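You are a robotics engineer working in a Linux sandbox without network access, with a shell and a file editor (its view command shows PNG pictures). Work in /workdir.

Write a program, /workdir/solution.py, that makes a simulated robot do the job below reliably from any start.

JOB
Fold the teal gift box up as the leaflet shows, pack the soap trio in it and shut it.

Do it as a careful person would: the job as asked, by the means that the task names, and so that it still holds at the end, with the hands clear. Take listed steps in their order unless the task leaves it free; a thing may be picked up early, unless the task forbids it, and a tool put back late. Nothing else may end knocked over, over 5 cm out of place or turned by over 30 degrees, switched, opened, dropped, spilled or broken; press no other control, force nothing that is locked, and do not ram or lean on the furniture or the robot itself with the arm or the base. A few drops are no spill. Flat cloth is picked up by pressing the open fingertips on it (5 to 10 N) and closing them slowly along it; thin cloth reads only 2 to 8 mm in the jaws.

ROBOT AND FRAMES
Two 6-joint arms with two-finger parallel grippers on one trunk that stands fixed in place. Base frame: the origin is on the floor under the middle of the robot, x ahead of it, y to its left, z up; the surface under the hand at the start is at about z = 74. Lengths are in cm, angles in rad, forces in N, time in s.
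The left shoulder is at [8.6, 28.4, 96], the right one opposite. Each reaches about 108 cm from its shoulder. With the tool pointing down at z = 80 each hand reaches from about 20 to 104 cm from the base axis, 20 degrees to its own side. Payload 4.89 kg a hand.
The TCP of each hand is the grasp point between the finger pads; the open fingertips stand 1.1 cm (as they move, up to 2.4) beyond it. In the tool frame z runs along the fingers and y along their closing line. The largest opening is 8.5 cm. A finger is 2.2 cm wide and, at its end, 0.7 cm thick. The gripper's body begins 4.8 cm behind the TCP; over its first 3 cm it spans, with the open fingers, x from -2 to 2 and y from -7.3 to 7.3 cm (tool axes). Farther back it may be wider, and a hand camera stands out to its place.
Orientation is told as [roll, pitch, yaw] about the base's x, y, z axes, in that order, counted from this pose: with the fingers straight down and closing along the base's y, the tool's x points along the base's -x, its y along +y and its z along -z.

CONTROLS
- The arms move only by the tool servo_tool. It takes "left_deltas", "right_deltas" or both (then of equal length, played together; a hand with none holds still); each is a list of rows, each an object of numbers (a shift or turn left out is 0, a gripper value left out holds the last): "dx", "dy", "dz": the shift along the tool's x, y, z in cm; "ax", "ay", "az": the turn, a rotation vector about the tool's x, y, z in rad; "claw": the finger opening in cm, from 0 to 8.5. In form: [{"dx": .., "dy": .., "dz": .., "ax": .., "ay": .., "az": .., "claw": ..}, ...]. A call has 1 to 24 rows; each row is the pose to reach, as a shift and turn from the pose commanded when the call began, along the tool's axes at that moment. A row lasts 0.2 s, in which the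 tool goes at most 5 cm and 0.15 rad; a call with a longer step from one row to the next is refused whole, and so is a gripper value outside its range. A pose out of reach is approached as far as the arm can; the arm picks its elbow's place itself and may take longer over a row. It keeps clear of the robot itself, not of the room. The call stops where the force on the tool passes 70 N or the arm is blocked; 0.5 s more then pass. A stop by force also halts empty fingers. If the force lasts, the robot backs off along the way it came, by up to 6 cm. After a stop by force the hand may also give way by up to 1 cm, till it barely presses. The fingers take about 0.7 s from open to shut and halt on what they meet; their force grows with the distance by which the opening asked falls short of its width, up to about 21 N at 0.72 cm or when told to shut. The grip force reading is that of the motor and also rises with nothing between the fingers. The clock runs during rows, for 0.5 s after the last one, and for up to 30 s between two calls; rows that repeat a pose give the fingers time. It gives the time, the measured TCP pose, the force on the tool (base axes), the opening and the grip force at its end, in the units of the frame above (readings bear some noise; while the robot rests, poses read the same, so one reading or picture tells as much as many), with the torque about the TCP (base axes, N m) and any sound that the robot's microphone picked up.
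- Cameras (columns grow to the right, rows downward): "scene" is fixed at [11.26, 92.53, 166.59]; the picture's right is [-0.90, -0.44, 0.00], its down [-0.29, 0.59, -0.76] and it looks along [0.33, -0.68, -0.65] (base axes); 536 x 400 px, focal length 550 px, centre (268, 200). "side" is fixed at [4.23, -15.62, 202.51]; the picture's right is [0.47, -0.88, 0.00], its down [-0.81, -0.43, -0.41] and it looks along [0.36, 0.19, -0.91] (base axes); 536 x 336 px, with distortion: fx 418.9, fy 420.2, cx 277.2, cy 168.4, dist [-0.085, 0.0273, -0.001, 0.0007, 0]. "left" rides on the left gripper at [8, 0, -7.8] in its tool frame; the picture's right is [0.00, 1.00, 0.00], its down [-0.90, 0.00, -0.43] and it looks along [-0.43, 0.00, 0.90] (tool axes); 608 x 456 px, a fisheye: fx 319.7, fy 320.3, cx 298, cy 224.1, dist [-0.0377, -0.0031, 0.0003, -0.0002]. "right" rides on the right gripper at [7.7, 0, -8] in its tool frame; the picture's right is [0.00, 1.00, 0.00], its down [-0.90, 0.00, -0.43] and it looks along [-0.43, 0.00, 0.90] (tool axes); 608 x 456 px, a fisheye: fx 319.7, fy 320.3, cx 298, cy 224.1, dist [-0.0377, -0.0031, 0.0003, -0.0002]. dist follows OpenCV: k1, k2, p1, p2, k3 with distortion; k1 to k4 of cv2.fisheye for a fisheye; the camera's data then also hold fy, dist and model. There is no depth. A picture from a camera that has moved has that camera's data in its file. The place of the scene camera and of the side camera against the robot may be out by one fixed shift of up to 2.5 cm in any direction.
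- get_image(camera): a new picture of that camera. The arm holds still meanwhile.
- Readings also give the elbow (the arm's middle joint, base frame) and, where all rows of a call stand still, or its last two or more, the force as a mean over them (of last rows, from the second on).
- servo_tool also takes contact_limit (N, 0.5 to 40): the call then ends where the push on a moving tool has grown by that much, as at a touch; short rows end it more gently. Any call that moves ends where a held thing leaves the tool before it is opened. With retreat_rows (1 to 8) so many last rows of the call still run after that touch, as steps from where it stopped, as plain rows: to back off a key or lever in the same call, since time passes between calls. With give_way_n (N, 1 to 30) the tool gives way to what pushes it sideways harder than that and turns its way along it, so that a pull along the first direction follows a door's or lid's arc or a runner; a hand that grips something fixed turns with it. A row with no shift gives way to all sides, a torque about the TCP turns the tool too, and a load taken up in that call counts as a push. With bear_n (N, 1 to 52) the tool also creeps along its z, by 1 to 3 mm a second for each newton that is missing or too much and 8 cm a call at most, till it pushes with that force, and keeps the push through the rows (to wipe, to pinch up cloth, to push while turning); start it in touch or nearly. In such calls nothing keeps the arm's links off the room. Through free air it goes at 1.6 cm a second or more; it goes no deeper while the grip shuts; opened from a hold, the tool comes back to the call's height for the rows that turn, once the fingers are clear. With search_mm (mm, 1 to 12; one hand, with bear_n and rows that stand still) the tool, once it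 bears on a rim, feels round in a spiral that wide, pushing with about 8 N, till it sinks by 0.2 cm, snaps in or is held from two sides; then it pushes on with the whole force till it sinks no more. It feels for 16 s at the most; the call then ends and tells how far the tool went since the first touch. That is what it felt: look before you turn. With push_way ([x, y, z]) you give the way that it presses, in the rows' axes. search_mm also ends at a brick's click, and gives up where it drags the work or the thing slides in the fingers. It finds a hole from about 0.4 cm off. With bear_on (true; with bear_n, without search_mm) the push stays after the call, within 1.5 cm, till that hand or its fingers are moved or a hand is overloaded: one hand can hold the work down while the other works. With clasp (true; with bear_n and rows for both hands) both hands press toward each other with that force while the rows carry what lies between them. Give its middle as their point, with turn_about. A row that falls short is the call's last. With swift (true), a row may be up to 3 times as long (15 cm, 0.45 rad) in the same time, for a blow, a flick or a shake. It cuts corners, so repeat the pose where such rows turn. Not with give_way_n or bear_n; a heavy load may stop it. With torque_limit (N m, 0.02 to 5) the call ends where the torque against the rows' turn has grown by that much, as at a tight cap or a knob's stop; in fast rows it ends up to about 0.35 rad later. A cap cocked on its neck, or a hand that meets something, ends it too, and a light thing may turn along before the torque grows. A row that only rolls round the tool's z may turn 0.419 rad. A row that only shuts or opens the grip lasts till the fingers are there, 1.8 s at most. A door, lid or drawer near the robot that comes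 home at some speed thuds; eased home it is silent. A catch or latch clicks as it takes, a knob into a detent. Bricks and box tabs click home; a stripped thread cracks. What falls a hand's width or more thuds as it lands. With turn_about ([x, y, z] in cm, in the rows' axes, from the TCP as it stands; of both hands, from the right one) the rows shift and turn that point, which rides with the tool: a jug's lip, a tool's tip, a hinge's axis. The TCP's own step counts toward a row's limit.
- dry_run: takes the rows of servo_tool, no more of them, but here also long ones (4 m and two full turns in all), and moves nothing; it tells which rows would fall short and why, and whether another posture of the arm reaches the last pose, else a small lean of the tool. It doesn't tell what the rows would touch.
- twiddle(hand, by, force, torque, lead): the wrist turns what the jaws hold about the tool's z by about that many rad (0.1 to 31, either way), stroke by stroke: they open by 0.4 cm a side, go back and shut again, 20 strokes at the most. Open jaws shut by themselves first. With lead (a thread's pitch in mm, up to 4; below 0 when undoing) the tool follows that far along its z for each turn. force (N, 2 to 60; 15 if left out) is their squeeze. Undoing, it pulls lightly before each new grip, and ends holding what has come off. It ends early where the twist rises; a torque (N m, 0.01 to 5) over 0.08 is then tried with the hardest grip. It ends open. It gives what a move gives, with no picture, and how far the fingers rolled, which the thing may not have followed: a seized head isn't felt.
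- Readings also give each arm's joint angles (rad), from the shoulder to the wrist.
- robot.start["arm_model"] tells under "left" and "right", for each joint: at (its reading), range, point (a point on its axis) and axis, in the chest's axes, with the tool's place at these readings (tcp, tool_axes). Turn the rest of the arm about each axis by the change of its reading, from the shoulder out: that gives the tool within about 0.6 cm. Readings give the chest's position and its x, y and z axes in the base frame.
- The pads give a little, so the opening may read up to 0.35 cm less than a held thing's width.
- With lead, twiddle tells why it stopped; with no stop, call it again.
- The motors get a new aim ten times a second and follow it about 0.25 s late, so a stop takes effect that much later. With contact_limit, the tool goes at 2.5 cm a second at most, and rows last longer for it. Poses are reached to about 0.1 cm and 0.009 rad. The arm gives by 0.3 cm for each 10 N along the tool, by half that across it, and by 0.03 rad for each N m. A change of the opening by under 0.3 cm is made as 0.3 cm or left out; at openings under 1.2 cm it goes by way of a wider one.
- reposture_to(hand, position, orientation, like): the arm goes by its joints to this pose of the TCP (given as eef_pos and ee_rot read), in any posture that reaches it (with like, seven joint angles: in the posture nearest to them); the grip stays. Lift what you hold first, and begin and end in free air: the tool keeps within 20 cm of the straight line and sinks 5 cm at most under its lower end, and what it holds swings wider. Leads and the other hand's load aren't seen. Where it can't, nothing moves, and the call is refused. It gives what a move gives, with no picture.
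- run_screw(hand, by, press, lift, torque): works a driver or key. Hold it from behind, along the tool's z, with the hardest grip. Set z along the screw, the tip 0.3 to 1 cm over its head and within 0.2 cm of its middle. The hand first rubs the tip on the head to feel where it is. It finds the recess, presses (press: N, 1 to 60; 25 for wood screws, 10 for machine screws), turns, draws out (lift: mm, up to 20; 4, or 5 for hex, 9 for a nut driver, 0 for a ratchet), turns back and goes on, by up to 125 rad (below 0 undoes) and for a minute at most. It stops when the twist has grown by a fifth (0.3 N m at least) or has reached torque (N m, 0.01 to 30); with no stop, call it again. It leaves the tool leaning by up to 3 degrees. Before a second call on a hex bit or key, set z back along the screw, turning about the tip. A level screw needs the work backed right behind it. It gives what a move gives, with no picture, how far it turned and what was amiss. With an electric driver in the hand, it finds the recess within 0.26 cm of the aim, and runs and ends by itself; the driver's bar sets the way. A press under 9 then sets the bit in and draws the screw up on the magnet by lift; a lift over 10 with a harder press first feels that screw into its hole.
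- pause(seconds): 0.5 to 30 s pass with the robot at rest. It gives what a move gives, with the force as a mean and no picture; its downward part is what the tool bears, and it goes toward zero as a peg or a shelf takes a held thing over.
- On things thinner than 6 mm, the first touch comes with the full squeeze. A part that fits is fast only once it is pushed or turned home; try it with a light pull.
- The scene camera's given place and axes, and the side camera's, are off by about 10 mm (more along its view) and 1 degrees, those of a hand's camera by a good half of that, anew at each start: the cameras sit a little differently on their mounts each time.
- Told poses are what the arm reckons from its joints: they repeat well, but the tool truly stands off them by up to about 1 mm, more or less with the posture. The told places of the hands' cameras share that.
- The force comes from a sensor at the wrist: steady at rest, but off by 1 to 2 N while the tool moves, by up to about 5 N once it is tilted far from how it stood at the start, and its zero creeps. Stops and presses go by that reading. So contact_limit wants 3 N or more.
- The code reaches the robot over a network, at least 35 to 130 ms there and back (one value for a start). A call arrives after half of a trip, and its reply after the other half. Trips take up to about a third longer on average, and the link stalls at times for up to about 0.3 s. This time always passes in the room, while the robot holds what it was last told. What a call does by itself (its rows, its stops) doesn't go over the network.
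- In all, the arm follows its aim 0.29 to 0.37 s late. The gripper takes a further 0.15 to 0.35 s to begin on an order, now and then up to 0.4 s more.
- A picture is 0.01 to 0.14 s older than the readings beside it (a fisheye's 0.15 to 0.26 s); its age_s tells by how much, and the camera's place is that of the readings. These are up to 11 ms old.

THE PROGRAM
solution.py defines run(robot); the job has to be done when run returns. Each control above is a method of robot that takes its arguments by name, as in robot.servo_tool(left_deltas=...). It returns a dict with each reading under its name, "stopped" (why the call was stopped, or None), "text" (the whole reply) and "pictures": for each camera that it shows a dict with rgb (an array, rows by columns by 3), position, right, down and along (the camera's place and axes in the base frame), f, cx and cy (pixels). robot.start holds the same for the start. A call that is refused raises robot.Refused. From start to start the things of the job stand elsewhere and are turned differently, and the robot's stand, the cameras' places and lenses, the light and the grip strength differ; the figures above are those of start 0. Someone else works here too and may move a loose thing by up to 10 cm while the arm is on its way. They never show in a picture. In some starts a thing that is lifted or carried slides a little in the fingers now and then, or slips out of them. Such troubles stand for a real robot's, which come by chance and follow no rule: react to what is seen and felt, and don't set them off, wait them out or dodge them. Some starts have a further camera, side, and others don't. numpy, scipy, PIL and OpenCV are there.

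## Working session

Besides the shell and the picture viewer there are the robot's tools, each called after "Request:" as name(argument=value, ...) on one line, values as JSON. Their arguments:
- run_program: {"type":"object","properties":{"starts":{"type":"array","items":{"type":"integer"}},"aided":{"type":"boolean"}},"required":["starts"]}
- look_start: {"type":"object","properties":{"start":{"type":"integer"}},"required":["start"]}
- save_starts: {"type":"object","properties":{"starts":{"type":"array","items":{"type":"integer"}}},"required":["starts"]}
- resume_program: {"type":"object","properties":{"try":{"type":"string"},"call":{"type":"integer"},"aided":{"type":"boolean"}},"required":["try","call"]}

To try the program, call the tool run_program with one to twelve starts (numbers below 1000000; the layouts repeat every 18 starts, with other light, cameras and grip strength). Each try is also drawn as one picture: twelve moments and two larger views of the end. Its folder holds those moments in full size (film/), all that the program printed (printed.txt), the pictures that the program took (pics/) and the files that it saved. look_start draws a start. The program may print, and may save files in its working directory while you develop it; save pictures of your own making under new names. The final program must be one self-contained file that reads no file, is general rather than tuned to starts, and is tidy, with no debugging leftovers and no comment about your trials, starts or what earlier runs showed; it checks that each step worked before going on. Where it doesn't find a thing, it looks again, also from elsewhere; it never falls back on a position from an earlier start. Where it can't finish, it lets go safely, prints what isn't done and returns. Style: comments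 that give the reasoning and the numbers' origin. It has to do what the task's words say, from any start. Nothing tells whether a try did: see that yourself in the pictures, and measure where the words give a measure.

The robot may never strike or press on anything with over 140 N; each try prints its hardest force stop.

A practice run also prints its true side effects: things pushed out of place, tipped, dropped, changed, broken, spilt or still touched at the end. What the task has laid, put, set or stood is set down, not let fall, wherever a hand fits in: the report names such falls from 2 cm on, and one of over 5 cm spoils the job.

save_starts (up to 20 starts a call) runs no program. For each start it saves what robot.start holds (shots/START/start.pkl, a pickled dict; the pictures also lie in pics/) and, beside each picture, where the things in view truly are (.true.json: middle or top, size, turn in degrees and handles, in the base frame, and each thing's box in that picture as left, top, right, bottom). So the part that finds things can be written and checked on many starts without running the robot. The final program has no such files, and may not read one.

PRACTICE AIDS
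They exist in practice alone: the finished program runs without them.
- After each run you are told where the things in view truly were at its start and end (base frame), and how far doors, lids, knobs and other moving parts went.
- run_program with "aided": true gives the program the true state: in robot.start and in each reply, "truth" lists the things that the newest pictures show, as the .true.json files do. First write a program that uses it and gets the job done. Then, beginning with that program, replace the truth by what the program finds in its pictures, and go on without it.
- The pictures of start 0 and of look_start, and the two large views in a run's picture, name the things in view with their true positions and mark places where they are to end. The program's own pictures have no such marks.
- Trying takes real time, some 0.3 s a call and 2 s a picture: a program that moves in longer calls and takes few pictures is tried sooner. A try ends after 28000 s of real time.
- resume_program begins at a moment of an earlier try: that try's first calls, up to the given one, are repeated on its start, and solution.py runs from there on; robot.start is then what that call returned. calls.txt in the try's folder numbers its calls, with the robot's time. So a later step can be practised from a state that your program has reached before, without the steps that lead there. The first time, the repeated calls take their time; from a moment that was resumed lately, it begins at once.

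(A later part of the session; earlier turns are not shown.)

Request:
run_program(starts=[306,312,313,314,315,321,307,310,319])

```text
start 306: the program ran to its end; ended at 849 s after 424 calls; force stops 0; side effects: none; picture: runs/075_start306/film.png
truly, at the start (base frame, cm): teal gift box middle [36.2, 11.1, 74.1], turned -74.0 degrees; soap trio middle [38.7, -21.2, 75.4], turned 115.0 degrees; teal gift box inside top [36.6, 11.2, 74.3], turned -74.0 degrees; teal gift box left lid wing middle [49.5, 25.3, 74.1], turned to 0.0 degrees (shut 90.0, open 0.0); teal gift box tuck flap middle [59.6, 17.6, 74.1], turned to -0.0 degrees (shut 90.0, open 0.0); leaflet middle [76.9, 11.1, 87.3], turned -79.0 degrees; teal gift box lid middle [52.1, 15.5, 74.1], turned to -0.0 degrees (shut 90.0, open 0.0); teal gift box right inner wall middle [41.0, -6.2, 74.1], turned to 0.0 degrees (shut 90.0, open 0.0); teal gift box left back ear middle [41.0, 24.3, 74.1], turned to 0.0 degrees (shut 90.0, open 0.0); teal gift box right back ear middle [47.2, 2.2, 74.1], turned to 0.0 degrees (shut 90.0, open 0.0); teal gift box right wall top middle [40.2, -3.4, 74.1], turned to 0.0 degrees (shut 90.0, open 0.0); teal gift box right lid wing middle [54.9, 5.8, 74.1], turned to 0.0 degrees (shut 90.0, open 0.0); teal gift box back wall middle [44.2, 13.3, 74.1], turned to -0.0 degrees (shut 90.0, open 0.0); teal gift box right outer wall middle [39.4, -0.5, 74.1], turned to -0.0 degrees (shut 90.0, open 0.0); teal gift box left outer wall middle [33.0, 22.6, 74.1], turned to -0.0 degrees (shut 90.0, open 0.0); teal gift box left wall top middle [32.2, 25.5, 74.1], turned to 0.0 degrees (shut 90.0, open 0.0)
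truly, at the end (base frame, cm): teal gift box middle [38.0, 1.6, 74.1], turned -94.0 degrees; soap trio middle [37.7, 1.7, 75.7], turned 87.0 degrees; teal gift box inside top [38.4, 1.6, 74.3], turned -94.0 degrees; teal gift box right wall top middle [37.5, -7.4, 79.4], turned to 94.7 degrees (shut 90.0, open 0.0); teal gift box left wall top middle [38.6, 10.6, 79.4], turned to 94.8 degrees (shut 90.0, open 0.0); teal gift box right outer wall middle [37.4, -7.7, 76.8], turned to 89.5 degrees (shut 90.0, open 0.0); teal gift box left outer wall middle [38.6, 10.9, 76.8], turned to 89.5 degrees (shut 90.0, open 0.0); teal gift box left front ear middle [35.4, 10.8, 76.7], turned to 89.5 degrees (shut 90.0, open 0.0); teal gift box right front ear middle [34.3, -7.2, 76.7], turned to 89.5 degrees (shut 90.0, open 0.0); teal gift box right inner wall middle [37.5, -7.1, 76.8], turned to 85.7 degrees (shut 90.0, open 0.0); teal gift box left inner wall middle [38.6, 10.3, 76.8], turned to 85.5 degrees (shut 90.0, open 0.0); teal gift box right lid wing middle [37.6, -6.3, 77.3], turned to 98.7 degrees (shut 90.0, open 0.0); teal gift box left lid wing middle [38.5, 9.4, 77.3], turned to 101.0 degrees (shut 90.0, open 0.0); teal gift box right back ear middle [40.6, -7.6, 76.6], turned to 89.5 degrees (shut 90.0, open 0.0); teal gift box left back ear middle [41.7, 10.4, 76.6], turned to 89.5 degrees (shut 90.0, open 0.0); teal gift box lid middle [38.1, 1.6, 79.2], turned to 91.2 degrees (shut 90.0, open 0.0)
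truly, parts that move: teal gift box left lid wing turns from 90 (shut) to 0 (open) degrees: 0 at the start, 0 to 172 on the way, 101 at the end; teal gift box tuck flap turns from 90 (shut) to 0 (open) degrees: -0 at the start, -25.1 to 119.1 on the way, 88.3 at the end; teal gift box lid turns from 90 (shut) to 0 (open) degrees: -0 at the start, -44.9 to 91.2 on the way, 91.2 at the end; teal gift box right inner wall turns from 90 (shut) to 0 (open) degrees: 0 at the start, -12.1 to 108.4 on the way, 85.7 at the end; teal gift box left back ear turns from 90 (shut) to 0 (open) degrees: 0 at the start, -46.7 to 155.6 on the way, 89.5 at the end; teal gift box right back ear turns from 90 (shut) to 0 (open) degrees: 0 at the start, -46.7 to 158.4 on the way, 89.5 at the end; teal gift box right wall top turns from 90 (shut) to 0 (open) degrees: 0 at the start, -0.3 to 116 on the way, 94.7 at the end; teal gift box right lid wing turns from 90 (shut) to 0 (open) degrees: 0 at the start, 0 to 169.1 on the way, 98.7 at the end
The box is folded, packed and shut.

start 312: the program ran to its end; ended at 901 s after 467 calls; force stops 0; side effects: none; picture: runs/075_start312/film.png
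truly, at the start (base frame, cm): teal gift box middle [77.3, 11.3, 74.1], turned -69.0 degrees; soap trio middle [81.0, -21.4, 75.4], turned -41.0 degrees; teal gift box inside top [77.6, 11.5, 74.3], turned -69.0 degrees; teal gift box left inner wall middle [70.9, 28.1, 74.1], turned to 0.0 degrees (shut 90.0, open 0.0); teal gift box left wall top middle [71.9, 25.3, 74.1], turned to 0.0 degrees (shut 90.0, open 0.0); teal gift box right front ear middle [73.7, -2.3, 74.1], turned to -0.0 degrees (shut 90.0, open 0.0); teal gift box left outer wall middle [73.0, 22.5, 74.1], turned to -0.0 degrees (shut 90.0, open 0.0); teal gift box left back ear middle [80.8, 24.9, 74.1], turned to 0.0 degrees (shut 90.0, open 0.0); teal gift box left front ear middle [65.6, 19.1, 74.1], turned to -0.0 degrees (shut 90.0, open 0.0); teal gift box right inner wall middle [83.6, -5.4, 74.1], turned to 0.0 degrees (shut 90.0, open 0.0); teal gift box right wall top middle [82.6, -2.7, 74.1], turned to 0.0 degrees (shut 90.0, open 0.0); teal gift box right outer wall middle [81.5, 0.1, 74.1], turned to -0.0 degrees (shut 90.0, open 0.0); teal gift box left lid wing middle [89.2, 26.7, 74.1], turned to 0.0 degrees (shut 90.0, open 0.0); teal gift box front wall middle [69.5, 8.4, 74.1], turned to 0.0 degrees (shut 90.0, open 0.0)
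truly, at the end (base frame, cm): teal gift box middle [65.8, -3.1, 74.1], turned -92.0 degrees; soap trio middle [65.3, -3.1, 75.7], turned 88.0 degrees; teal gift box inside top [66.2, -3.1, 74.3], turned -92.0 degrees; teal gift box right wall top middle [65.5, -12.1, 79.4], turned to 94.4 degrees (shut 90.0, open 0.0); teal gift box left wall top middle [66.2, 5.9, 79.4], turned to 94.2 degrees (shut 90.0, open 0.0); teal gift box right outer wall middle [65.4, -12.5, 76.8], turned to 89.5 degrees (shut 90.0, open 0.0); teal gift box right front ear middle [62.2, -12.0, 76.7], turned to 89.5 degrees (shut 90.0, open 0.0); teal gift box left outer wall middle [66.2, 6.2, 76.8], turned to 89.5 degrees (shut 90.0, open 0.0); teal gift box left front ear middle [63.0, 6.0, 76.7], turned to 89.5 degrees (shut 90.0, open 0.0); teal gift box right lid wing middle [65.5, -11.1, 77.3], turned to 95.7 degrees (shut 90.0, open 0.0); teal gift box right inner wall middle [65.5, -11.8, 76.8], turned to 86.0 degrees (shut 90.0, open 0.0); teal gift box left inner wall middle [66.2, 5.6, 76.8], turned to 86.1 degrees (shut 90.0, open 0.0); teal gift box left lid wing middle [66.1, 4.7, 77.3], turned to 100.9 degrees (shut 90.0, open 0.0); teal gift box right back ear middle [68.6, -12.3, 76.6], turned to 89.5 degrees (shut 90.0, open 0.0); teal gift box left back ear middle [69.3, 5.7, 76.6], turned to 89.5 degrees (shut 90.0, open 0.0); teal gift box lid middle [65.9, -3.1, 79.2], turned to 91.1 degrees (shut 90.0, open 0.0)
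truly, parts that move: teal gift box left inner wall turns from 90 (shut) to 0 (open) degrees: 0 at the start, -18.6 to 109.5 on the way, 86.1 at the end; teal gift box left wall top turns from 90 (shut) to 0 (open) degrees: 0 at the start, -0.4 to 123.3 on the way, 94.2 at the end; teal gift box right front ear turns from 90 (shut) to 0 (open) degrees: -0 at the start, -44.2 to 158.6 on the way, 89.5 at the end; teal gift box left outer wall turns from 90 (shut) to 0 (open) degrees: -0 at the start, -2.9 to 90.4 on the way, 89.5 at the end; teal gift box left back ear turns from 90 (shut) to 0 (open) degrees: 0 at the start, -48.9 to 152.7 on the way, 89.5 at the end; teal gift box left front ear turns from 90 (shut) to 0 (open) degrees: -0 at the start, -44.2 to 157.4 on the way, 89.5 at the end; teal gift box right inner wall turns from 90 (shut) to 0 (open) degrees: 0 at the start, -11.2 to 108.4 on the way, 86 at the end; teal gift box right wall top turns from 90 (shut) to 0 (open) degrees: 0 at the start, -0.3 to 115.9 on the way, 94.4 at the end
The box is folded, packed and shut.

start 313: the program ran to its end; ended at 885 s after 443 calls; force stops 0; side effects: none; picture: runs/075_start313/film.png
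truly, at the start (base frame, cm): teal gift box middle [42.8, 21.1, 74.1], turned -15.0 degrees; soap trio middle [34.3, -10.8, 75.4], turned -141.0 degrees; teal gift box inside top [42.9, 21.5, 74.3], turned -15.0 degrees; leaflet middle [74.7, 9.3, 87.3], turned -87.0 degrees; teal gift box right front ear middle [51.7, 10.2, 74.1], turned to -0.0 degrees (shut 90.0, open 0.0); teal gift box tuck flap middle [49.1, 44.5, 74.1], turned to -0.0 degrees (shut 90.0, open 0.0); teal gift box right lid wing middle [56.8, 34.4, 74.1], turned to 0.0 degrees (shut 90.0, open 0.0); teal gift box lid middle [47.0, 37.0, 74.1], turned to -0.0 degrees (shut 90.0, open 0.0); teal gift box right inner wall middle [60.1, 16.4, 74.1], turned to 0.0 degrees (shut 90.0, open 0.0); teal gift box right wall top middle [57.2, 17.2, 74.1], turned to 0.0 degrees (shut 90.0, open 0.0); teal gift box right outer wall middle [54.4, 18.0, 74.1], turned to -0.0 degrees (shut 90.0, open 0.0); teal gift box front wall middle [40.6, 13.1, 74.1], turned to 0.0 degrees (shut 90.0, open 0.0); teal gift box right back ear middle [56.0, 26.0, 74.1], turned to 0.0 degrees (shut 90.0, open 0.0); teal gift box left lid wing middle [37.3, 39.7, 74.1], turned to 0.0 degrees (shut 90.0, open 0.0); teal gift box back wall middle [44.9, 29.1, 74.1], turned to -0.0 degrees (shut 90.0, open 0.0)
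truly, at the end (base frame, cm): teal gift box middle [35.1, 0.6, 74.1], turned -93.0 degrees; soap trio middle [34.7, 0.6, 75.7], turned -93.0 degrees; teal gift box inside top [35.5, 0.6, 74.3], turned -93.0 degrees; teal gift box left wall top middle [35.5, 9.7, 79.4], turned to 94.7 degrees (shut 90.0, open 0.0); teal gift box right wall top middle [34.7, -8.4, 79.4], turned to 94.8 degrees (shut 90.0, open 0.0); teal gift box left outer wall middle [35.5, 10.0, 76.8], turned to 89.5 degrees (shut 90.0, open 0.0); teal gift box right outer wall middle [34.7, -8.7, 76.8], turned to 89.5 degrees (shut 90.0, open 0.0); teal gift box left front ear middle [32.3, 9.8, 76.7], turned to 89.5 degrees (shut 90.0, open 0.0); teal gift box right front ear middle [31.5, -8.2, 76.7], turned to 89.5 degrees (shut 90.0, open 0.0); teal gift box left inner wall middle [35.5, 9.3, 76.8], turned to 85.7 degrees (shut 90.0, open 0.0); teal gift box right lid wing middle [34.7, -7.4, 77.3], turned to 95.4 degrees (shut 90.0, open 0.0); teal gift box left lid wing middle [35.5, 8.5, 77.3], turned to 101.0 degrees (shut 90.0, open 0.0); teal gift box right inner wall middle [34.7, -8.0, 76.8], turned to 85.4 degrees (shut 90.0, open 0.0); teal gift box left back ear middle [38.6, 9.5, 76.6], turned to 89.5 degrees (shut 90.0, open 0.0); teal gift box right back ear middle [37.8, -8.5, 76.6], turned to 89.5 degrees (shut 90.0, open 0.0); teal gift box lid middle [35.2, 0.6, 79.2], turned to 91.2 degrees (shut 90.0, open 0.0)
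truly, parts that move: teal gift box right front ear turns from 90 (shut) to 0 (open) degrees: -0 at the start, -49.7 to 157.4 on the way, 89.5 at the end; teal gift box tuck flap turns from 90 (shut) to 0 (open) degrees: -0 at the start, -25.9 to 119.3 on the way, 88.3 at the end; teal gift box right lid wing turns from 90 (shut) to 0 (open) degrees: 0 at the start, 0 to 163.4 on the way, 95.4 at the end; teal gift box lid turns from 90 (shut) to 0 (open) degrees: -0 at the start, -44.9 to 91.2 on the way, 91.2 at the end; teal gift box right inner wall turns from 90 (shut) to 0 (open) degrees: 0 at the start, -18.5 to 107.7 on the way, 85.4 at the end; teal gift box right wall top turns from 90 (shut) to 0 (open) degrees: 0 at the start, -0.3 to 122.3 on the way, 94.8 at the end; teal gift box right outer wall turns from 90 (shut) to 0 (open) degrees: -0 at the start, -0.2 to 90.4 on the way, 89.5 at the end; teal gift box front wall turns from 90 (shut) to 0 (open) degrees: 0 at the start, 0 to 152.1 on the way, 89.3 at the end
The box is folded, packed and shut.

start 314: the program ran to its end; ended at 890 s after 464 calls; force stops 0; side effects: none; picture: runs/075_start314/film.png
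truly, at the start (base frame, cm): teal gift box middle [67.3, 10.7, 74.1], turned -133.0 degrees; soap trio middle [62.0, -16.8, 75.4], turned -141.0 degrees; teal gift box inside top [67.6, 10.4, 74.3], turned -133.0 degrees; teal gift box left front ear middle [69.1, 24.7, 74.1], turned to -0.0 degrees (shut 90.0, open 0.0); teal gift box front wall middle [61.3, 16.3, 74.1], turned to 0.0 degrees (shut 90.0, open 0.0); teal gift box right inner wall middle [55.1, -2.4, 74.1], turned to 0.0 degrees (shut 90.0, open 0.0); teal gift box right wall top middle [57.1, -0.3, 74.1], turned to 0.0 degrees (shut 90.0, open 0.0); teal gift box right back ear middle [65.5, -3.3, 74.1], turned to 0.0 degrees (shut 90.0, open 0.0); teal gift box right outer wall middle [59.2, 1.9, 74.1], turned to -0.0 degrees (shut 90.0, open 0.0); teal gift box right lid wing middle [72.6, -8.0, 74.1], turned to 0.0 degrees (shut 90.0, open 0.0); teal gift box left outer wall middle [75.5, 19.5, 74.1], turned to -0.0 degrees (shut 90.0, open 0.0); teal gift box left wall top middle [77.5, 21.7, 74.1], turned to 0.0 degrees (shut 90.0, open 0.0); teal gift box right front ear middle [53.5, 7.8, 74.1], turned to -0.0 degrees (shut 90.0, open 0.0); teal gift box left inner wall middle [79.5, 23.8, 74.1], turned to 0.0 degrees (shut 90.0, open 0.0); teal gift box back wall middle [73.4, 5.0, 74.1], turned to -0.0 degrees (shut 90.0, open 0.0); teal gift box left back ear middle [81.1, 13.5, 74.1], turned to 0.0 degrees (shut 90.0, open 0.0)
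truly, at the end (base frame, cm): teal gift box middle [55.4, -2.4, 74.1], turned -94.0 degrees; soap trio middle [55.0, -2.7, 75.7], turned -94.0 degrees; teal gift box inside top [55.8, -2.4, 74.3], turned -94.0 degrees; teal gift box left wall top middle [56.0, 6.6, 79.4], turned to 94.8 degrees (shut 90.0, open 0.0); teal gift box right wall top middle [54.8, -11.4, 79.4], turned to 94.8 degrees (shut 90.0, open 0.0); teal gift box left outer wall middle [56.0, 6.9, 76.8], turned to 89.5 degrees (shut 90.0, open 0.0); teal gift box left front ear middle [52.8, 6.8, 76.7], turned to 89.5 degrees (shut 90.0, open 0.0); teal gift box right outer wall middle [54.8, -11.7, 76.8], turned to 89.5 degrees (shut 90.0, open 0.0); teal gift box right front ear middle [51.6, -11.2, 76.7], turned to 89.5 degrees (shut 90.0, open 0.0); teal gift box left inner wall middle [55.9, 6.3, 76.8], turned to 85.6 degrees (shut 90.0, open 0.0); teal gift box left lid wing middle [55.9, 5.4, 77.4], turned to 100.9 degrees (shut 90.0, open 0.0); teal gift box right inner wall middle [54.9, -11.1, 76.8], turned to 85.6 degrees (shut 90.0, open 0.0); teal gift box right lid wing middle [54.9, -10.3, 77.3], turned to 99.1 degrees (shut 90.0, open 0.0); teal gift box left back ear middle [59.1, 6.4, 76.6], turned to 89.5 degrees (shut 90.0, open 0.0); teal gift box right back ear middle [58.0, -11.6, 76.6], turned to 89.5 degrees (shut 90.0, open 0.0); teal gift box lid middle [55.4, -2.4, 79.2], turned to 90.9 degrees (shut 90.0, open 0.0)
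truly, parts that move: teal gift box left front ear turns from 90 (shut) to 0 (open) degrees: -0 at the start, -63.3 to 156 on the way, 89.5 at the end; teal gift box front wall turns from 90 (shut) to 0 (open) degrees: 0 at the start, 0 to 156.1 on the way, 89.2 at the end; teal gift box right inner wall turns from 90 (shut) to 0 (open) degrees: 0 at the start, -7 to 107.8 on the way, 85.6 at the end; teal gift box right wall top turns from 90 (shut) to 0 (open) degrees: 0 at the start, -0.3 to 111.2 on the way, 94.8 at the end; teal gift box right back ear turns from 90 (shut) to 0 (open) degrees: 0 at the start, -28.2 to 154.8 on the way, 89.5 at the end; teal gift box right outer wall turns from 90 (shut) to 0 (open) degrees: -0 at the start, -0.1 to 90.1 on the way, 89.5 at the end; teal gift box right lid wing turns from 90 (shut) to 0 (open) degrees: 0 at the start, 0 to 169.2 on the way, 99.1 at the end; teal gift box left outer wall turns from 90 (shut) to 0 (open) degrees: -0 at the start, -7.9 to 90.2 on the way, 89.5 at the end
front wall: no table beside the edge
The box is folded, packed and shut.

start 315: the program ran to its end; ended at 886 s after 462 calls; force stops 1, the hardest at 83 N; side effects: none; picture: runs/075_start315/film.png
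truly, at the start (base frame, cm): teal gift box middle [36.3, 22.0, 74.1], turned -64.0 degrees; soap trio middle [41.3, -13.3, 75.4], turned -110.0 degrees; teal gift box inside top [36.7, 22.1, 74.3], turned -64.0 degrees; teal gift box right inner wall middle [44.2, 5.9, 74.1], turned to 0.0 degrees (shut 90.0, open 0.0); teal gift box left lid wing middle [46.8, 38.3, 74.1], turned to 0.0 degrees (shut 90.0, open 0.0); teal gift box right wall top middle [42.9, 8.5, 74.1], turned to 0.0 degrees (shut 90.0, open 0.0); leaflet middle [75.9, 16.1, 87.3], turned -97.0 degrees; teal gift box right back ear middle [48.7, 15.2, 74.1], turned to 0.0 degrees (shut 90.0, open 0.0); teal gift box tuck flap middle [58.1, 32.6, 74.1], turned to -0.0 degrees (shut 90.0, open 0.0); teal gift box right outer wall middle [41.6, 11.2, 74.1], turned to -0.0 degrees (shut 90.0, open 0.0); teal gift box right lid wing middle [55.6, 20.1, 74.1], turned to 0.0 degrees (shut 90.0, open 0.0); teal gift box lid middle [51.1, 29.2, 74.1], turned to -0.0 degrees (shut 90.0, open 0.0); teal gift box left back ear middle [38.6, 35.8, 74.1], turned to 0.0 degrees (shut 90.0, open 0.0); teal gift box right front ear middle [34.0, 8.1, 74.1], turned to -0.0 degrees (shut 90.0, open 0.0); teal gift box back wall middle [43.8, 25.6, 74.1], turned to -0.0 degrees (shut 90.0, open 0.0); teal gift box left inner wall middle [28.5, 38.1, 74.1], turned to 0.0 degrees (shut 90.0, open 0.0)
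truly, at the end (base frame, cm): teal gift box middle [33.5, 1.1, 74.1], turned -89.0 degrees; soap trio middle [33.0, 1.0, 75.7], turned -89.0 degrees; teal gift box inside top [33.9, 1.1, 74.3], turned -89.0 degrees; teal gift box right wall top middle [33.6, -8.0, 79.4], turned to 94.7 degrees (shut 90.0, open 0.0); teal gift box left wall top middle [33.4, 10.1, 79.4], turned to 94.8 degrees (shut 90.0, open 0.0); teal gift box right outer wall middle [33.6, -8.3, 76.8], turned to 89.5 degrees (shut 90.0, open 0.0); teal gift box left outer wall middle [33.4, 10.4, 76.8], turned to 89.5 degrees (shut 90.0, open 0.0); teal gift box right front ear middle [30.4, -8.0, 76.7], turned to 89.5 degrees (shut 90.0, open 0.0); teal gift box left front ear middle [30.2, 10.0, 76.7], turned to 89.5 degrees (shut 90.0, open 0.0); teal gift box right lid wing middle [33.6, -6.9, 77.3], turned to 96.9 degrees (shut 90.0, open 0.0); teal gift box right inner wall middle [33.6, -7.6, 76.8], turned to 85.7 degrees (shut 90.0, open 0.0); teal gift box left inner wall middle [33.4, 9.7, 76.8], turned to 85.3 degrees (shut 90.0, open 0.0); teal gift box left lid wing middle [33.5, 8.9, 77.3], turned to 101.1 degrees (shut 90.0, open 0.0); teal gift box right back ear middle [36.8, -7.9, 76.6], turned to 89.5 degrees (shut 90.0, open 0.0); teal gift box left back ear middle [36.6, 10.1, 76.6], turned to 89.5 degrees (shut 90.0, open 0.0); teal gift box lid middle [33.6, 1.1, 79.2], turned to 91.2 degrees (shut 90.0, open 0.0)
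truly, parts that move: teal gift box right inner wall turns from 90 (shut) to 0 (open) degrees: 0 at the start, -21.1 to 107.8 on the way, 85.7 at the end; teal gift box left lid wing turns from 90 (shut) to 0 (open) degrees: 0 at the start, 0 to 172 on the way, 101.1 at the end; teal gift box right wall top turns from 90 (shut) to 0 (open) degrees: 0 at the start, -0.3 to 125 on the way, 94.7 at the end; teal gift box right back ear turns from 90 (shut) to 0 (open) degrees: 0 at the start, -34.4 to 157.3 on the way, 89.5 at the end; teal gift box tuck flap turns from 90 (shut) to 0 (open) degrees: -0 at the start, -25 to 119.4 on the way, 88.3 at the end; teal gift box right outer wall turns from 90 (shut) to 0 (open) degrees: -0 at the start, -0.1 to 90.4 on the way, 89.5 at the end; teal gift box right lid wing turns from 90 (shut) to 0 (open) degrees: 0 at the start, 0 to 166.2 on the way, 96.9 at the end; teal gift box lid turns from 90 (shut) to 0 (open) degrees: -0 at the start, -44.7 to 91.2 on the way, 91.2 at the end
left side wall: stopped in row 4 (left hand): the force on the tool passed its limit at 83 N (the readings are from after the stop); the commanded pose is now the measured one
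The box is folded, packed and shut.

start 321: the program ran to its end; ended at 875 s after 463 calls; force stops 1, the hardest at 70 N; side effects: none; picture: runs/075_start321/film.png
truly, at the start (base frame, cm): teal gift box middle [49.0, 21.1, 74.1], turned -41.0 degrees; soap trio middle [56.2, -27.8, 75.4], turned -109.0 degrees; teal gift box inside top [49.2, 21.4, 74.3], turned -41.0 degrees; teal gift box tuck flap middle [65.0, 39.3, 74.1], turned to -0.0 degrees (shut 90.0, open 0.0); teal gift box lid middle [59.8, 33.4, 74.1], turned to -0.0 degrees (shut 90.0, open 0.0); teal gift box right front ear middle [52.2, 7.4, 74.1], turned to -0.0 degrees (shut 90.0, open 0.0); teal gift box left lid wing middle [52.3, 40.2, 74.1], turned to 0.0 degrees (shut 90.0, open 0.0); teal gift box right lid wing middle [67.5, 26.8, 74.1], turned to 0.0 degrees (shut 90.0, open 0.0); teal gift box right inner wall middle [62.4, 9.2, 74.1], turned to 0.0 degrees (shut 90.0, open 0.0); teal gift box back wall middle [54.5, 27.3, 74.1], turned to -0.0 degrees (shut 90.0, open 0.0); teal gift box right wall top middle [60.2, 11.2, 74.1], turned to 0.0 degrees (shut 90.0, open 0.0); teal gift box left back ear middle [45.8, 34.8, 74.1], turned to 0.0 degrees (shut 90.0, open 0.0); teal gift box right outer wall middle [58.0, 13.2, 74.1], turned to -0.0 degrees (shut 90.0, open 0.0); teal gift box right back ear middle [63.0, 19.6, 74.1], turned to 0.0 degrees (shut 90.0, open 0.0); leaflet middle [86.7, 16.2, 87.3], turned -91.0 degrees; teal gift box left outer wall middle [40.0, 29.0, 74.1], turned to -0.0 degrees (shut 90.0, open 0.0)
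truly, at the end (base frame, cm): teal gift box middle [45.8, 0.8, 74.1], turned -92.0 degrees; soap trio middle [45.5, 1.0, 75.7], turned -92.0 degrees; teal gift box inside top [46.2, 0.8, 74.3], turned -92.0 degrees; teal gift box right wall top middle [45.5, -8.2, 79.4], turned to 94.8 degrees (shut 90.0, open 0.0); teal gift box left wall top middle [46.2, 9.9, 79.4], turned to 94.4 degrees (shut 90.0, open 0.0); teal gift box right outer wall middle [45.5, -8.5, 76.8], turned to 89.5 degrees (shut 90.0, open 0.0); teal gift box left outer wall middle [46.2, 10.2, 76.8], turned to 89.5 degrees (shut 90.0, open 0.0); teal gift box right front ear middle [42.3, -8.0, 76.7], turned to 89.5 degrees (shut 90.0, open 0.0); teal gift box left front ear middle [43.0, 10.0, 76.7], turned to 89.5 degrees (shut 90.0, open 0.0); teal gift box right lid wing middle [45.5, -7.1, 77.4], turned to 96.7 degrees (shut 90.0, open 0.0); teal gift box right inner wall middle [45.5, -7.8, 76.8], turned to 85.6 degrees (shut 90.0, open 0.0); teal gift box left lid wing middle [46.1, 8.7, 77.4], turned to 100.9 degrees (shut 90.0, open 0.0); teal gift box left inner wall middle [46.2, 9.5, 76.8], turned to 86.0 degrees (shut 90.0, open 0.0); teal gift box right back ear middle [48.6, -8.3, 76.6], turned to 89.5 degrees (shut 90.0, open 0.0); teal gift box left back ear middle [49.3, 9.7, 76.6], turned to 89.5 degrees (shut 90.0, open 0.0); teal gift box lid middle [45.9, 0.8, 79.3], turned to 90.6 degrees (shut 90.0, open 0.0)
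truly, parts that move: teal gift box tuck flap turns from 90 (shut) to 0 (open) degrees: -0 at the start, -26.5 to 118.9 on the way, 88.9 at the end; teal gift box lid turns from 90 (shut) to 0 (open) degrees: -0 at the start, -44.1 to 90.6 on the way, 90.6 at the end; teal gift box right front ear turns from 90 (shut) to 0 (open) degrees: -0 at the start, -48.4 to 156.6 on the way, 89.5 at the end; teal gift box left lid wing turns from 90 (shut) to 0 (open) degrees: 0 at the start, 0 to 172 on the way, 100.9 at the end; teal gift box right lid wing turns from 90 (shut) to 0 (open) degrees: 0 at the start, 0 to 165.6 on the way, 96.7 at the end; teal gift box right inner wall turns from 90 (shut) to 0 (open) degrees: 0 at the start, -13 to 108.8 on the way, 85.6 at the end; teal gift box back wall turns from 90 (shut) to 0 (open) degrees: -0 at the start, -0.1 to 151.3 on the way, 91.5 at the end; teal gift box right wall top turns from 90 (shut) to 0 (open) degrees: 0 at the start, -0.3 to 116.7 on the way, 94.8 at the end
right side wall: stopped in row 1 (left hand): the force on the tool passed its limit at 70 N (the readings are from after the stop); the commanded pose is now the measured one
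The box is folded, packed and shut.

start 307: the program ran to its end; ended at 856 s after 423 calls; force stops 0; side effects: none; picture: runs/075_start307/film.png
truly, at the start (base frame, cm): teal gift box middle [39.3, 22.1, 74.1], turned -88.0 degrees; soap trio middle [49.3, -8.7, 75.4], turned -147.0 degrees; teal gift box inside top [39.7, 22.1, 74.3], turned -88.0 degrees; teal gift box left inner wall middle [38.8, 40.0, 74.1], turned to 0.0 degrees (shut 90.0, open 0.0); leaflet middle [81.5, 4.7, 87.3], turned -91.0 degrees; teal gift box left wall top middle [38.8, 37.1, 74.1], turned to 0.0 degrees (shut 90.0, open 0.0); teal gift box left back ear middle [47.1, 33.8, 74.1], turned to 0.0 degrees (shut 90.0, open 0.0); teal gift box left outer wall middle [38.9, 34.1, 74.1], turned to -0.0 degrees (shut 90.0, open 0.0); teal gift box left lid wing middle [55.5, 32.7, 74.1], turned to 0.0 degrees (shut 90.0, open 0.0); teal gift box right lid wing middle [56.1, 12.5, 74.1], turned to 0.0 degrees (shut 90.0, open 0.0); teal gift box right back ear middle [47.8, 10.9, 74.1], turned to 0.0 degrees (shut 90.0, open 0.0); teal gift box right inner wall middle [39.8, 4.2, 74.1], turned to 0.0 degrees (shut 90.0, open 0.0); teal gift box left front ear middle [30.8, 33.4, 74.1], turned to -0.0 degrees (shut 90.0, open 0.0); teal gift box right wall top middle [39.7, 7.2, 74.1], turned to 0.0 degrees (shut 90.0, open 0.0); teal gift box right outer wall middle [39.6, 10.1, 74.1], turned to -0.0 degrees (shut 90.0, open 0.0); teal gift box back wall middle [47.6, 22.4, 74.1], turned to -0.0 degrees (shut 90.0, open 0.0)
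truly, at the end (base frame, cm): teal gift box middle [39.8, 1.6, 74.1], turned -89.0 degrees; soap trio middle [39.3, 1.6, 75.7], turned -89.0 degrees; teal gift box inside top [40.2, 1.6, 74.3], turned -89.0 degrees; teal gift box right wall top middle [40.0, -7.4, 79.4], turned to 94.6 degrees (shut 90.0, open 0.0); teal gift box left wall top middle [39.7, 10.6, 79.4], turned to 94.5 degrees (shut 90.0, open 0.0); teal gift box right outer wall middle [40.0, -7.7, 76.8], turned to 89.5 degrees (shut 90.0, open 0.0); teal gift box left outer wall middle [39.7, 11.0, 76.8], turned to 89.5 degrees (shut 90.0, open 0.0); teal gift box right front ear middle [36.8, -7.4, 76.7], turned to 89.5 degrees (shut 90.0, open 0.0); teal gift box left front ear middle [36.5, 10.6, 76.7], turned to 89.5 degrees (shut 90.0, open 0.0); teal gift box right lid wing middle [40.0, -6.4, 77.3], turned to 95.2 degrees (shut 90.0, open 0.0); teal gift box right inner wall middle [40.0, -7.1, 76.8], turned to 85.8 degrees (shut 90.0, open 0.0); teal gift box left inner wall middle [39.7, 10.3, 76.8], turned to 85.9 degrees (shut 90.0, open 0.0); teal gift box left lid wing middle [39.8, 9.4, 77.3], turned to 101.1 degrees (shut 90.0, open 0.0); teal gift box left back ear middle [42.9, 10.7, 76.6], turned to 89.5 degrees (shut 90.0, open 0.0); teal gift box right back ear middle [43.1, -7.4, 76.6], turned to 89.5 degrees (shut 90.0, open 0.0); teal gift box lid middle [39.9, 1.6, 79.2], turned to 91.3 degrees (shut 90.0, open 0.0)
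truly, parts that move: teal gift box left inner wall turns from 90 (shut) to 0 (open) degrees: 0 at the start, -16.6 to 107.1 on the way, 85.9 at the end; teal gift box left wall top turns from 90 (shut) to 0 (open) degrees: 0 at the start, -0.4 to 120.7 on the way, 94.5 at the end; teal gift box left back ear turns from 90 (shut) to 0 (open) degrees: 0 at the start, -44.8 to 153.9 on the way, 89.5 at the end; teal gift box left outer wall turns from 90 (shut) to 0 (open) degrees: -0 at the start, -7.2 to 90.4 on the way, 89.5 at the end; teal gift box left lid wing turns from 90 (shut) to 0 (open) degrees: 0 at the start, 0 to 172 on the way, 101.1 at the end; teal gift box right lid wing turns from 90 (shut) to 0 (open) degrees: 0 at the start, 0 to 162.8 on the way, 95.2 at the end; teal gift box right back ear turns from 90 (shut) to 0 (open) degrees: 0 at the start, -44.8 to 155.6 on the way, 89.5 at the end; teal gift box right inner wall turns from 90 (shut) to 0 (open) degrees: 0 at the start, -10.1 to 108.1 on the way, 85.8 at the end
The box is folded, packed and shut.

start 310: the program ran to its end; ended at 855 s after 439 calls; force stops 0; side effects: none; picture: runs/075_start310/film.png
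truly, at the start (base frame, cm): teal gift box middle [37.4, 13.7, 74.1], turned -102.0 degrees; soap trio middle [40.7, -26.1, 75.4], turned 121.0 degrees; teal gift box inside top [37.8, 13.6, 74.3], turned -102.0 degrees; teal gift box left lid wing middle [55.8, 20.1, 74.1], turned to 0.0 degrees (shut 90.0, open 0.0); teal gift box left back ear middle [47.8, 23.2, 74.1], turned to 0.0 degrees (shut 90.0, open 0.0); teal gift box lid middle [53.5, 10.2, 74.1], turned to -0.0 degrees (shut 90.0, open 0.0); teal gift box left wall top middle [40.6, 28.3, 74.1], turned to 0.0 degrees (shut 90.0, open 0.0); teal gift box left inner wall middle [41.2, 31.2, 74.1], turned to 0.0 degrees (shut 90.0, open 0.0); teal gift box left outer wall middle [40.0, 25.4, 74.1], turned to -0.0 degrees (shut 90.0, open 0.0); teal gift box back wall middle [45.6, 11.9, 74.1], turned to -0.0 degrees (shut 90.0, open 0.0); teal gift box tuck flap middle [61.1, 8.6, 74.1], turned to -0.0 degrees (shut 90.0, open 0.0); leaflet middle [86.0, 3.6, 87.3], turned -92.0 degrees; teal gift box right lid wing middle [51.5, 0.3, 74.1], turned to 0.0 degrees (shut 90.0, open 0.0); teal gift box left front ear middle [31.9, 26.6, 74.1], turned to -0.0 degrees (shut 90.0, open 0.0); teal gift box right back ear middle [43.0, 0.8, 74.1], turned to 0.0 degrees (shut 90.0, open 0.0); teal gift box front wall middle [29.4, 15.4, 74.1], turned to 0.0 degrees (shut 90.0, open 0.0)
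truly, at the end (base frame, cm): teal gift box middle [44.4, 1.2, 74.1], turned -94.0 degrees; soap trio middle [44.0, 1.2, 75.7], turned 86.0 degrees; teal gift box inside top [44.8, 1.1, 74.3], turned -94.0 degrees; teal gift box right wall top middle [43.7, -7.8, 79.4], turned to 94.3 degrees (shut 90.0, open 0.0); teal gift box left wall top middle [45.0, 10.2, 79.4], turned to 94.7 degrees (shut 90.0, open 0.0); teal gift box right outer wall middle [43.7, -8.2, 76.8], turned to 89.5 degrees (shut 90.0, open 0.0); teal gift box left outer wall middle [45.0, 10.5, 76.8], turned to 89.5 degrees (shut 90.0, open 0.0); teal gift box right front ear middle [40.5, -7.6, 76.7], turned to 89.5 degrees (shut 90.0, open 0.0); teal gift box left front ear middle [41.8, 10.4, 76.7], turned to 89.5 degrees (shut 90.0, open 0.0); teal gift box right lid wing middle [43.8, -6.8, 77.3], turned to 95.8 degrees (shut 90.0, open 0.0); teal gift box right inner wall middle [43.8, -7.5, 76.8], turned to 86.1 degrees (shut 90.0, open 0.0); teal gift box left inner wall middle [45.0, 9.8, 76.8], turned to 85.7 degrees (shut 90.0, open 0.0); teal gift box left lid wing middle [44.9, 9.0, 77.3], turned to 100.8 degrees (shut 90.0, open 0.0); teal gift box right back ear middle [46.9, -8.0, 76.6], turned to 89.5 degrees (shut 90.0, open 0.0); teal gift box left back ear middle [48.1, 9.9, 76.6], turned to 89.5 degrees (shut 90.0, open 0.0); teal gift box lid middle [44.4, 1.2, 79.2], turned to 90.9 degrees (shut 90.0, open 0.0)
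truly, parts that move: teal gift box left lid wing turns from 90 (shut) to 0 (open) degrees: 0 at the start, 0 to 172 on the way, 100.8 at the end; teal gift box left back ear turns from 90 (shut) to 0 (open) degrees: 0 at the start, -34.6 to 153.2 on the way, 89.5 at the end; teal gift box lid turns from 90 (shut) to 0 (open) degrees: -0 at the start, -44.4 to 90.9 on the way, 90.9 at the end; teal gift box left wall top turns from 90 (shut) to 0 (open) degrees: 0 at the start, -0.4 to 124.1 on the way, 94.7 at the end; teal gift box left inner wall turns from 90 (shut) to 0 (open) degrees: 0 at the start, -19.7 to 107.9 on the way, 85.7 at the end; teal gift box left outer wall turns from 90 (shut) to 0 (open) degrees: -0 at the start, -7.1 to 90.3 on the way, 89.5 at the end; teal gift box back wall turns from 90 (shut) to 0 (open) degrees: -0 at the start, -0 to 149.7 on the way, 91.4 at the end; teal gift box tuck flap turns from 90 (shut) to 0 (open) degrees: -0 at the start, -24.2 to 119.1 on the way, 88.6 at the end
The box is folded, packed and shut.

start 319: the program ran to its end; ended at 841 s after 432 calls; force stops 0; side effects: none; picture: runs/075_start319/film.png
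truly, at the start (base frame, cm): teal gift box middle [38.1, 16.4, 74.1], turned -96.0 degrees; soap trio middle [63.5, -7.1, 75.4], turned -12.0 degrees; teal gift box inside top [38.5, 16.4, 74.3], turned -96.0 degrees; teal gift box right lid wing middle [53.5, 4.6, 74.1], turned to 0.0 degrees (shut 90.0, open 0.0); teal gift box left inner wall middle [40.1, 34.2, 74.1], turned to 0.0 degrees (shut 90.0, open 0.0); teal gift box left back ear middle [47.5, 26.9, 74.1], turned to 0.0 degrees (shut 90.0, open 0.0); teal gift box right back ear middle [45.0, 4.1, 74.1], turned to 0.0 degrees (shut 90.0, open 0.0); teal gift box left wall top middle [39.7, 31.3, 74.1], turned to 0.0 degrees (shut 90.0, open 0.0); teal gift box left outer wall middle [39.4, 28.3, 74.1], turned to -0.0 degrees (shut 90.0, open 0.0); teal gift box left lid wing middle [55.7, 24.7, 74.1], turned to 0.0 degrees (shut 90.0, open 0.0); teal gift box right inner wall middle [36.2, -1.4, 74.1], turned to 0.0 degrees (shut 90.0, open 0.0); teal gift box right wall top middle [36.5, 1.5, 74.1], turned to 0.0 degrees (shut 90.0, open 0.0); teal gift box right outer wall middle [36.8, 4.5, 74.1], turned to -0.0 degrees (shut 90.0, open 0.0); teal gift box left front ear middle [31.2, 28.7, 74.1], turned to -0.0 degrees (shut 90.0, open 0.0); teal gift box lid middle [54.5, 14.6, 74.1], turned to -0.0 degrees (shut 90.0, open 0.0); teal gift box tuck flap middle [62.2, 13.8, 74.1], turned to -0.0 degrees (shut 90.0, open 0.0)
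truly, at the end (base frame, cm): teal gift box middle [43.1, 0.9, 74.1], turned -96.0 degrees; soap trio middle [42.7, 1.0, 75.7], turned 84.0 degrees; teal gift box inside top [43.5, 0.9, 74.3], turned -96.0 degrees; teal gift box left wall top middle [44.0, 9.9, 79.4], turned to 93.4 degrees (shut 90.0, open 0.0); teal gift box right wall top middle [42.1, -8.0, 79.4], turned to 94.7 degrees (shut 90.0, open 0.0); teal gift box left outer wall middle [44.1, 10.2, 76.8], turned to 89.5 degrees (shut 90.0, open 0.0); teal gift box right outer wall middle [42.1, -8.4, 76.8], turned to 89.5 degrees (shut 90.0, open 0.0); teal gift box left front ear middle [40.9, 10.2, 76.7], turned to 89.5 degrees (shut 90.0, open 0.0); teal gift box right front ear middle [38.9, -7.7, 76.7], turned to 89.5 degrees (shut 90.0, open 0.0); teal gift box right lid wing middle [42.2, -7.0, 77.3], turned to 96.4 degrees (shut 90.0, open 0.0); teal gift box left inner wall middle [44.0, 9.5, 76.8], turned to 85.8 degrees (shut 90.0, open 0.0); teal gift box right inner wall middle [42.2, -7.7, 76.8], turned to 85.7 degrees (shut 90.0, open 0.0); teal gift box left lid wing middle [43.9, 8.7, 77.3], turned to 100.3 degrees (shut 90.0, open 0.0); teal gift box right back ear middle [45.2, -8.4, 76.6], turned to 89.5 degrees (shut 90.0, open 0.0); teal gift box left back ear middle [47.2, 9.6, 76.6], turned to 89.5 degrees (shut 90.0, open 0.0); teal gift box lid middle [43.1, 0.9, 79.2], turned to 91.2 degrees (shut 90.0, open 0.0)
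truly, parts that move: teal gift box right lid wing turns from 90 (shut) to 0 (open) degrees: 0 at the start, 0 to 165.2 on the way, 96.4 at the end; teal gift box left inner wall turns from 90 (shut) to 0 (open) degrees: 0 at the start, -1.9 to 106.4 on the way, 85.8 at the end; teal gift box left back ear turns from 90 (shut) to 0 (open) degrees: 0 at the start, -56 to 154.8 on the way, 89.5 at the end; teal gift box right back ear turns from 90 (shut) to 0 (open) degrees: 0 at the start, -56 to 155.7 on the way, 89.5 at the end; teal gift box left wall top turns from 90 (shut) to 0 (open) degrees: 0 at the start, -0.4 to 106.2 on the way, 93.4 at the end; teal gift box left outer wall turns from 90 (shut) to 0 (open) degrees: -0 at the start, -3.6 to 90.1 on the way, 89.5 at the end; teal gift box left lid wing turns from 90 (shut) to 0 (open) degrees: 0 at the start, 0 to 171.7 on the way, 100.3 at the end; teal gift box right inner wall turns from 90 (shut) to 0 (open) degrees: 0 at the start, -8.2 to 108.8 on the way, 85.7 at the end
The box is folded, packed and shut.
```

```bash
cd /workdir; ls runs/075_start315; grep -n -i "stopped\|limit" runs/075_start315/calls.txt | head -40; head -5 runs/075_start315/calls.txt; ls runs/075_start315/pics | head -100 | tr '\n' ' '
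```

```text
calls.txt
film
film.png
pics
printed.txt
solution.py
1 2.7 s servo_tool
2 3.7 s pause
3 3.8 s get_image
4 4.9 s pause
5 4.9 s get_image
000_left.json 000_left.png 000_right.json 000_right.png 000_scene.json 000_scene.png 000_side.json 000_side.png 003_left.json 003_left.png 005_right.json 005_right.png 009_left.json 009_left.png 011_right.json 011_right.png 015_right.json 015_right.png 029_right.json 029_right.png 033_left.json 033_left.png 035_right.json 035_right.png 046_left.json 046_left.png 048_right.json 048_right.png 058_left.json 058_left.png 060_right.json 060_right.png 064_left.json 064_left.png 066_right.json 066_right.png 070_left.json 070_left.png 072_right.json 072_right.png 075_left.json 075_left.png 078_right.json 078_right.png 081_left.json 081_left.png 083_right.json 083_right.png 091_right.json 091_right.png 112_left.json 112_left.png 114_right.json 114_right.png 121_right.json 121_right.png 141_left.json 141_left.png 144_right.json 144_right.png 151_right.json 151_right.png 186_left.json 186_left.png 188_right.json 188_right.png 195_right.json 195_right.png 211_left.json 211_left.png 213_right.json 213_right.png 219_left.json 219_left.png 235_left.json 235_left.png 237_right.json 237_right.png 244_right.json 244_right.png 259_left.json 259_left.png 261_right.json 261_right.png 268_right.json 268_right.png 315_left.json 315_left.png 317_right.json 317_right.png 324_left.json 324_left.png 336_left.json 336_left.png 338_right.json 338_right.png 345_left.json 345_left.png 392_left.json 392_left.png 
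```

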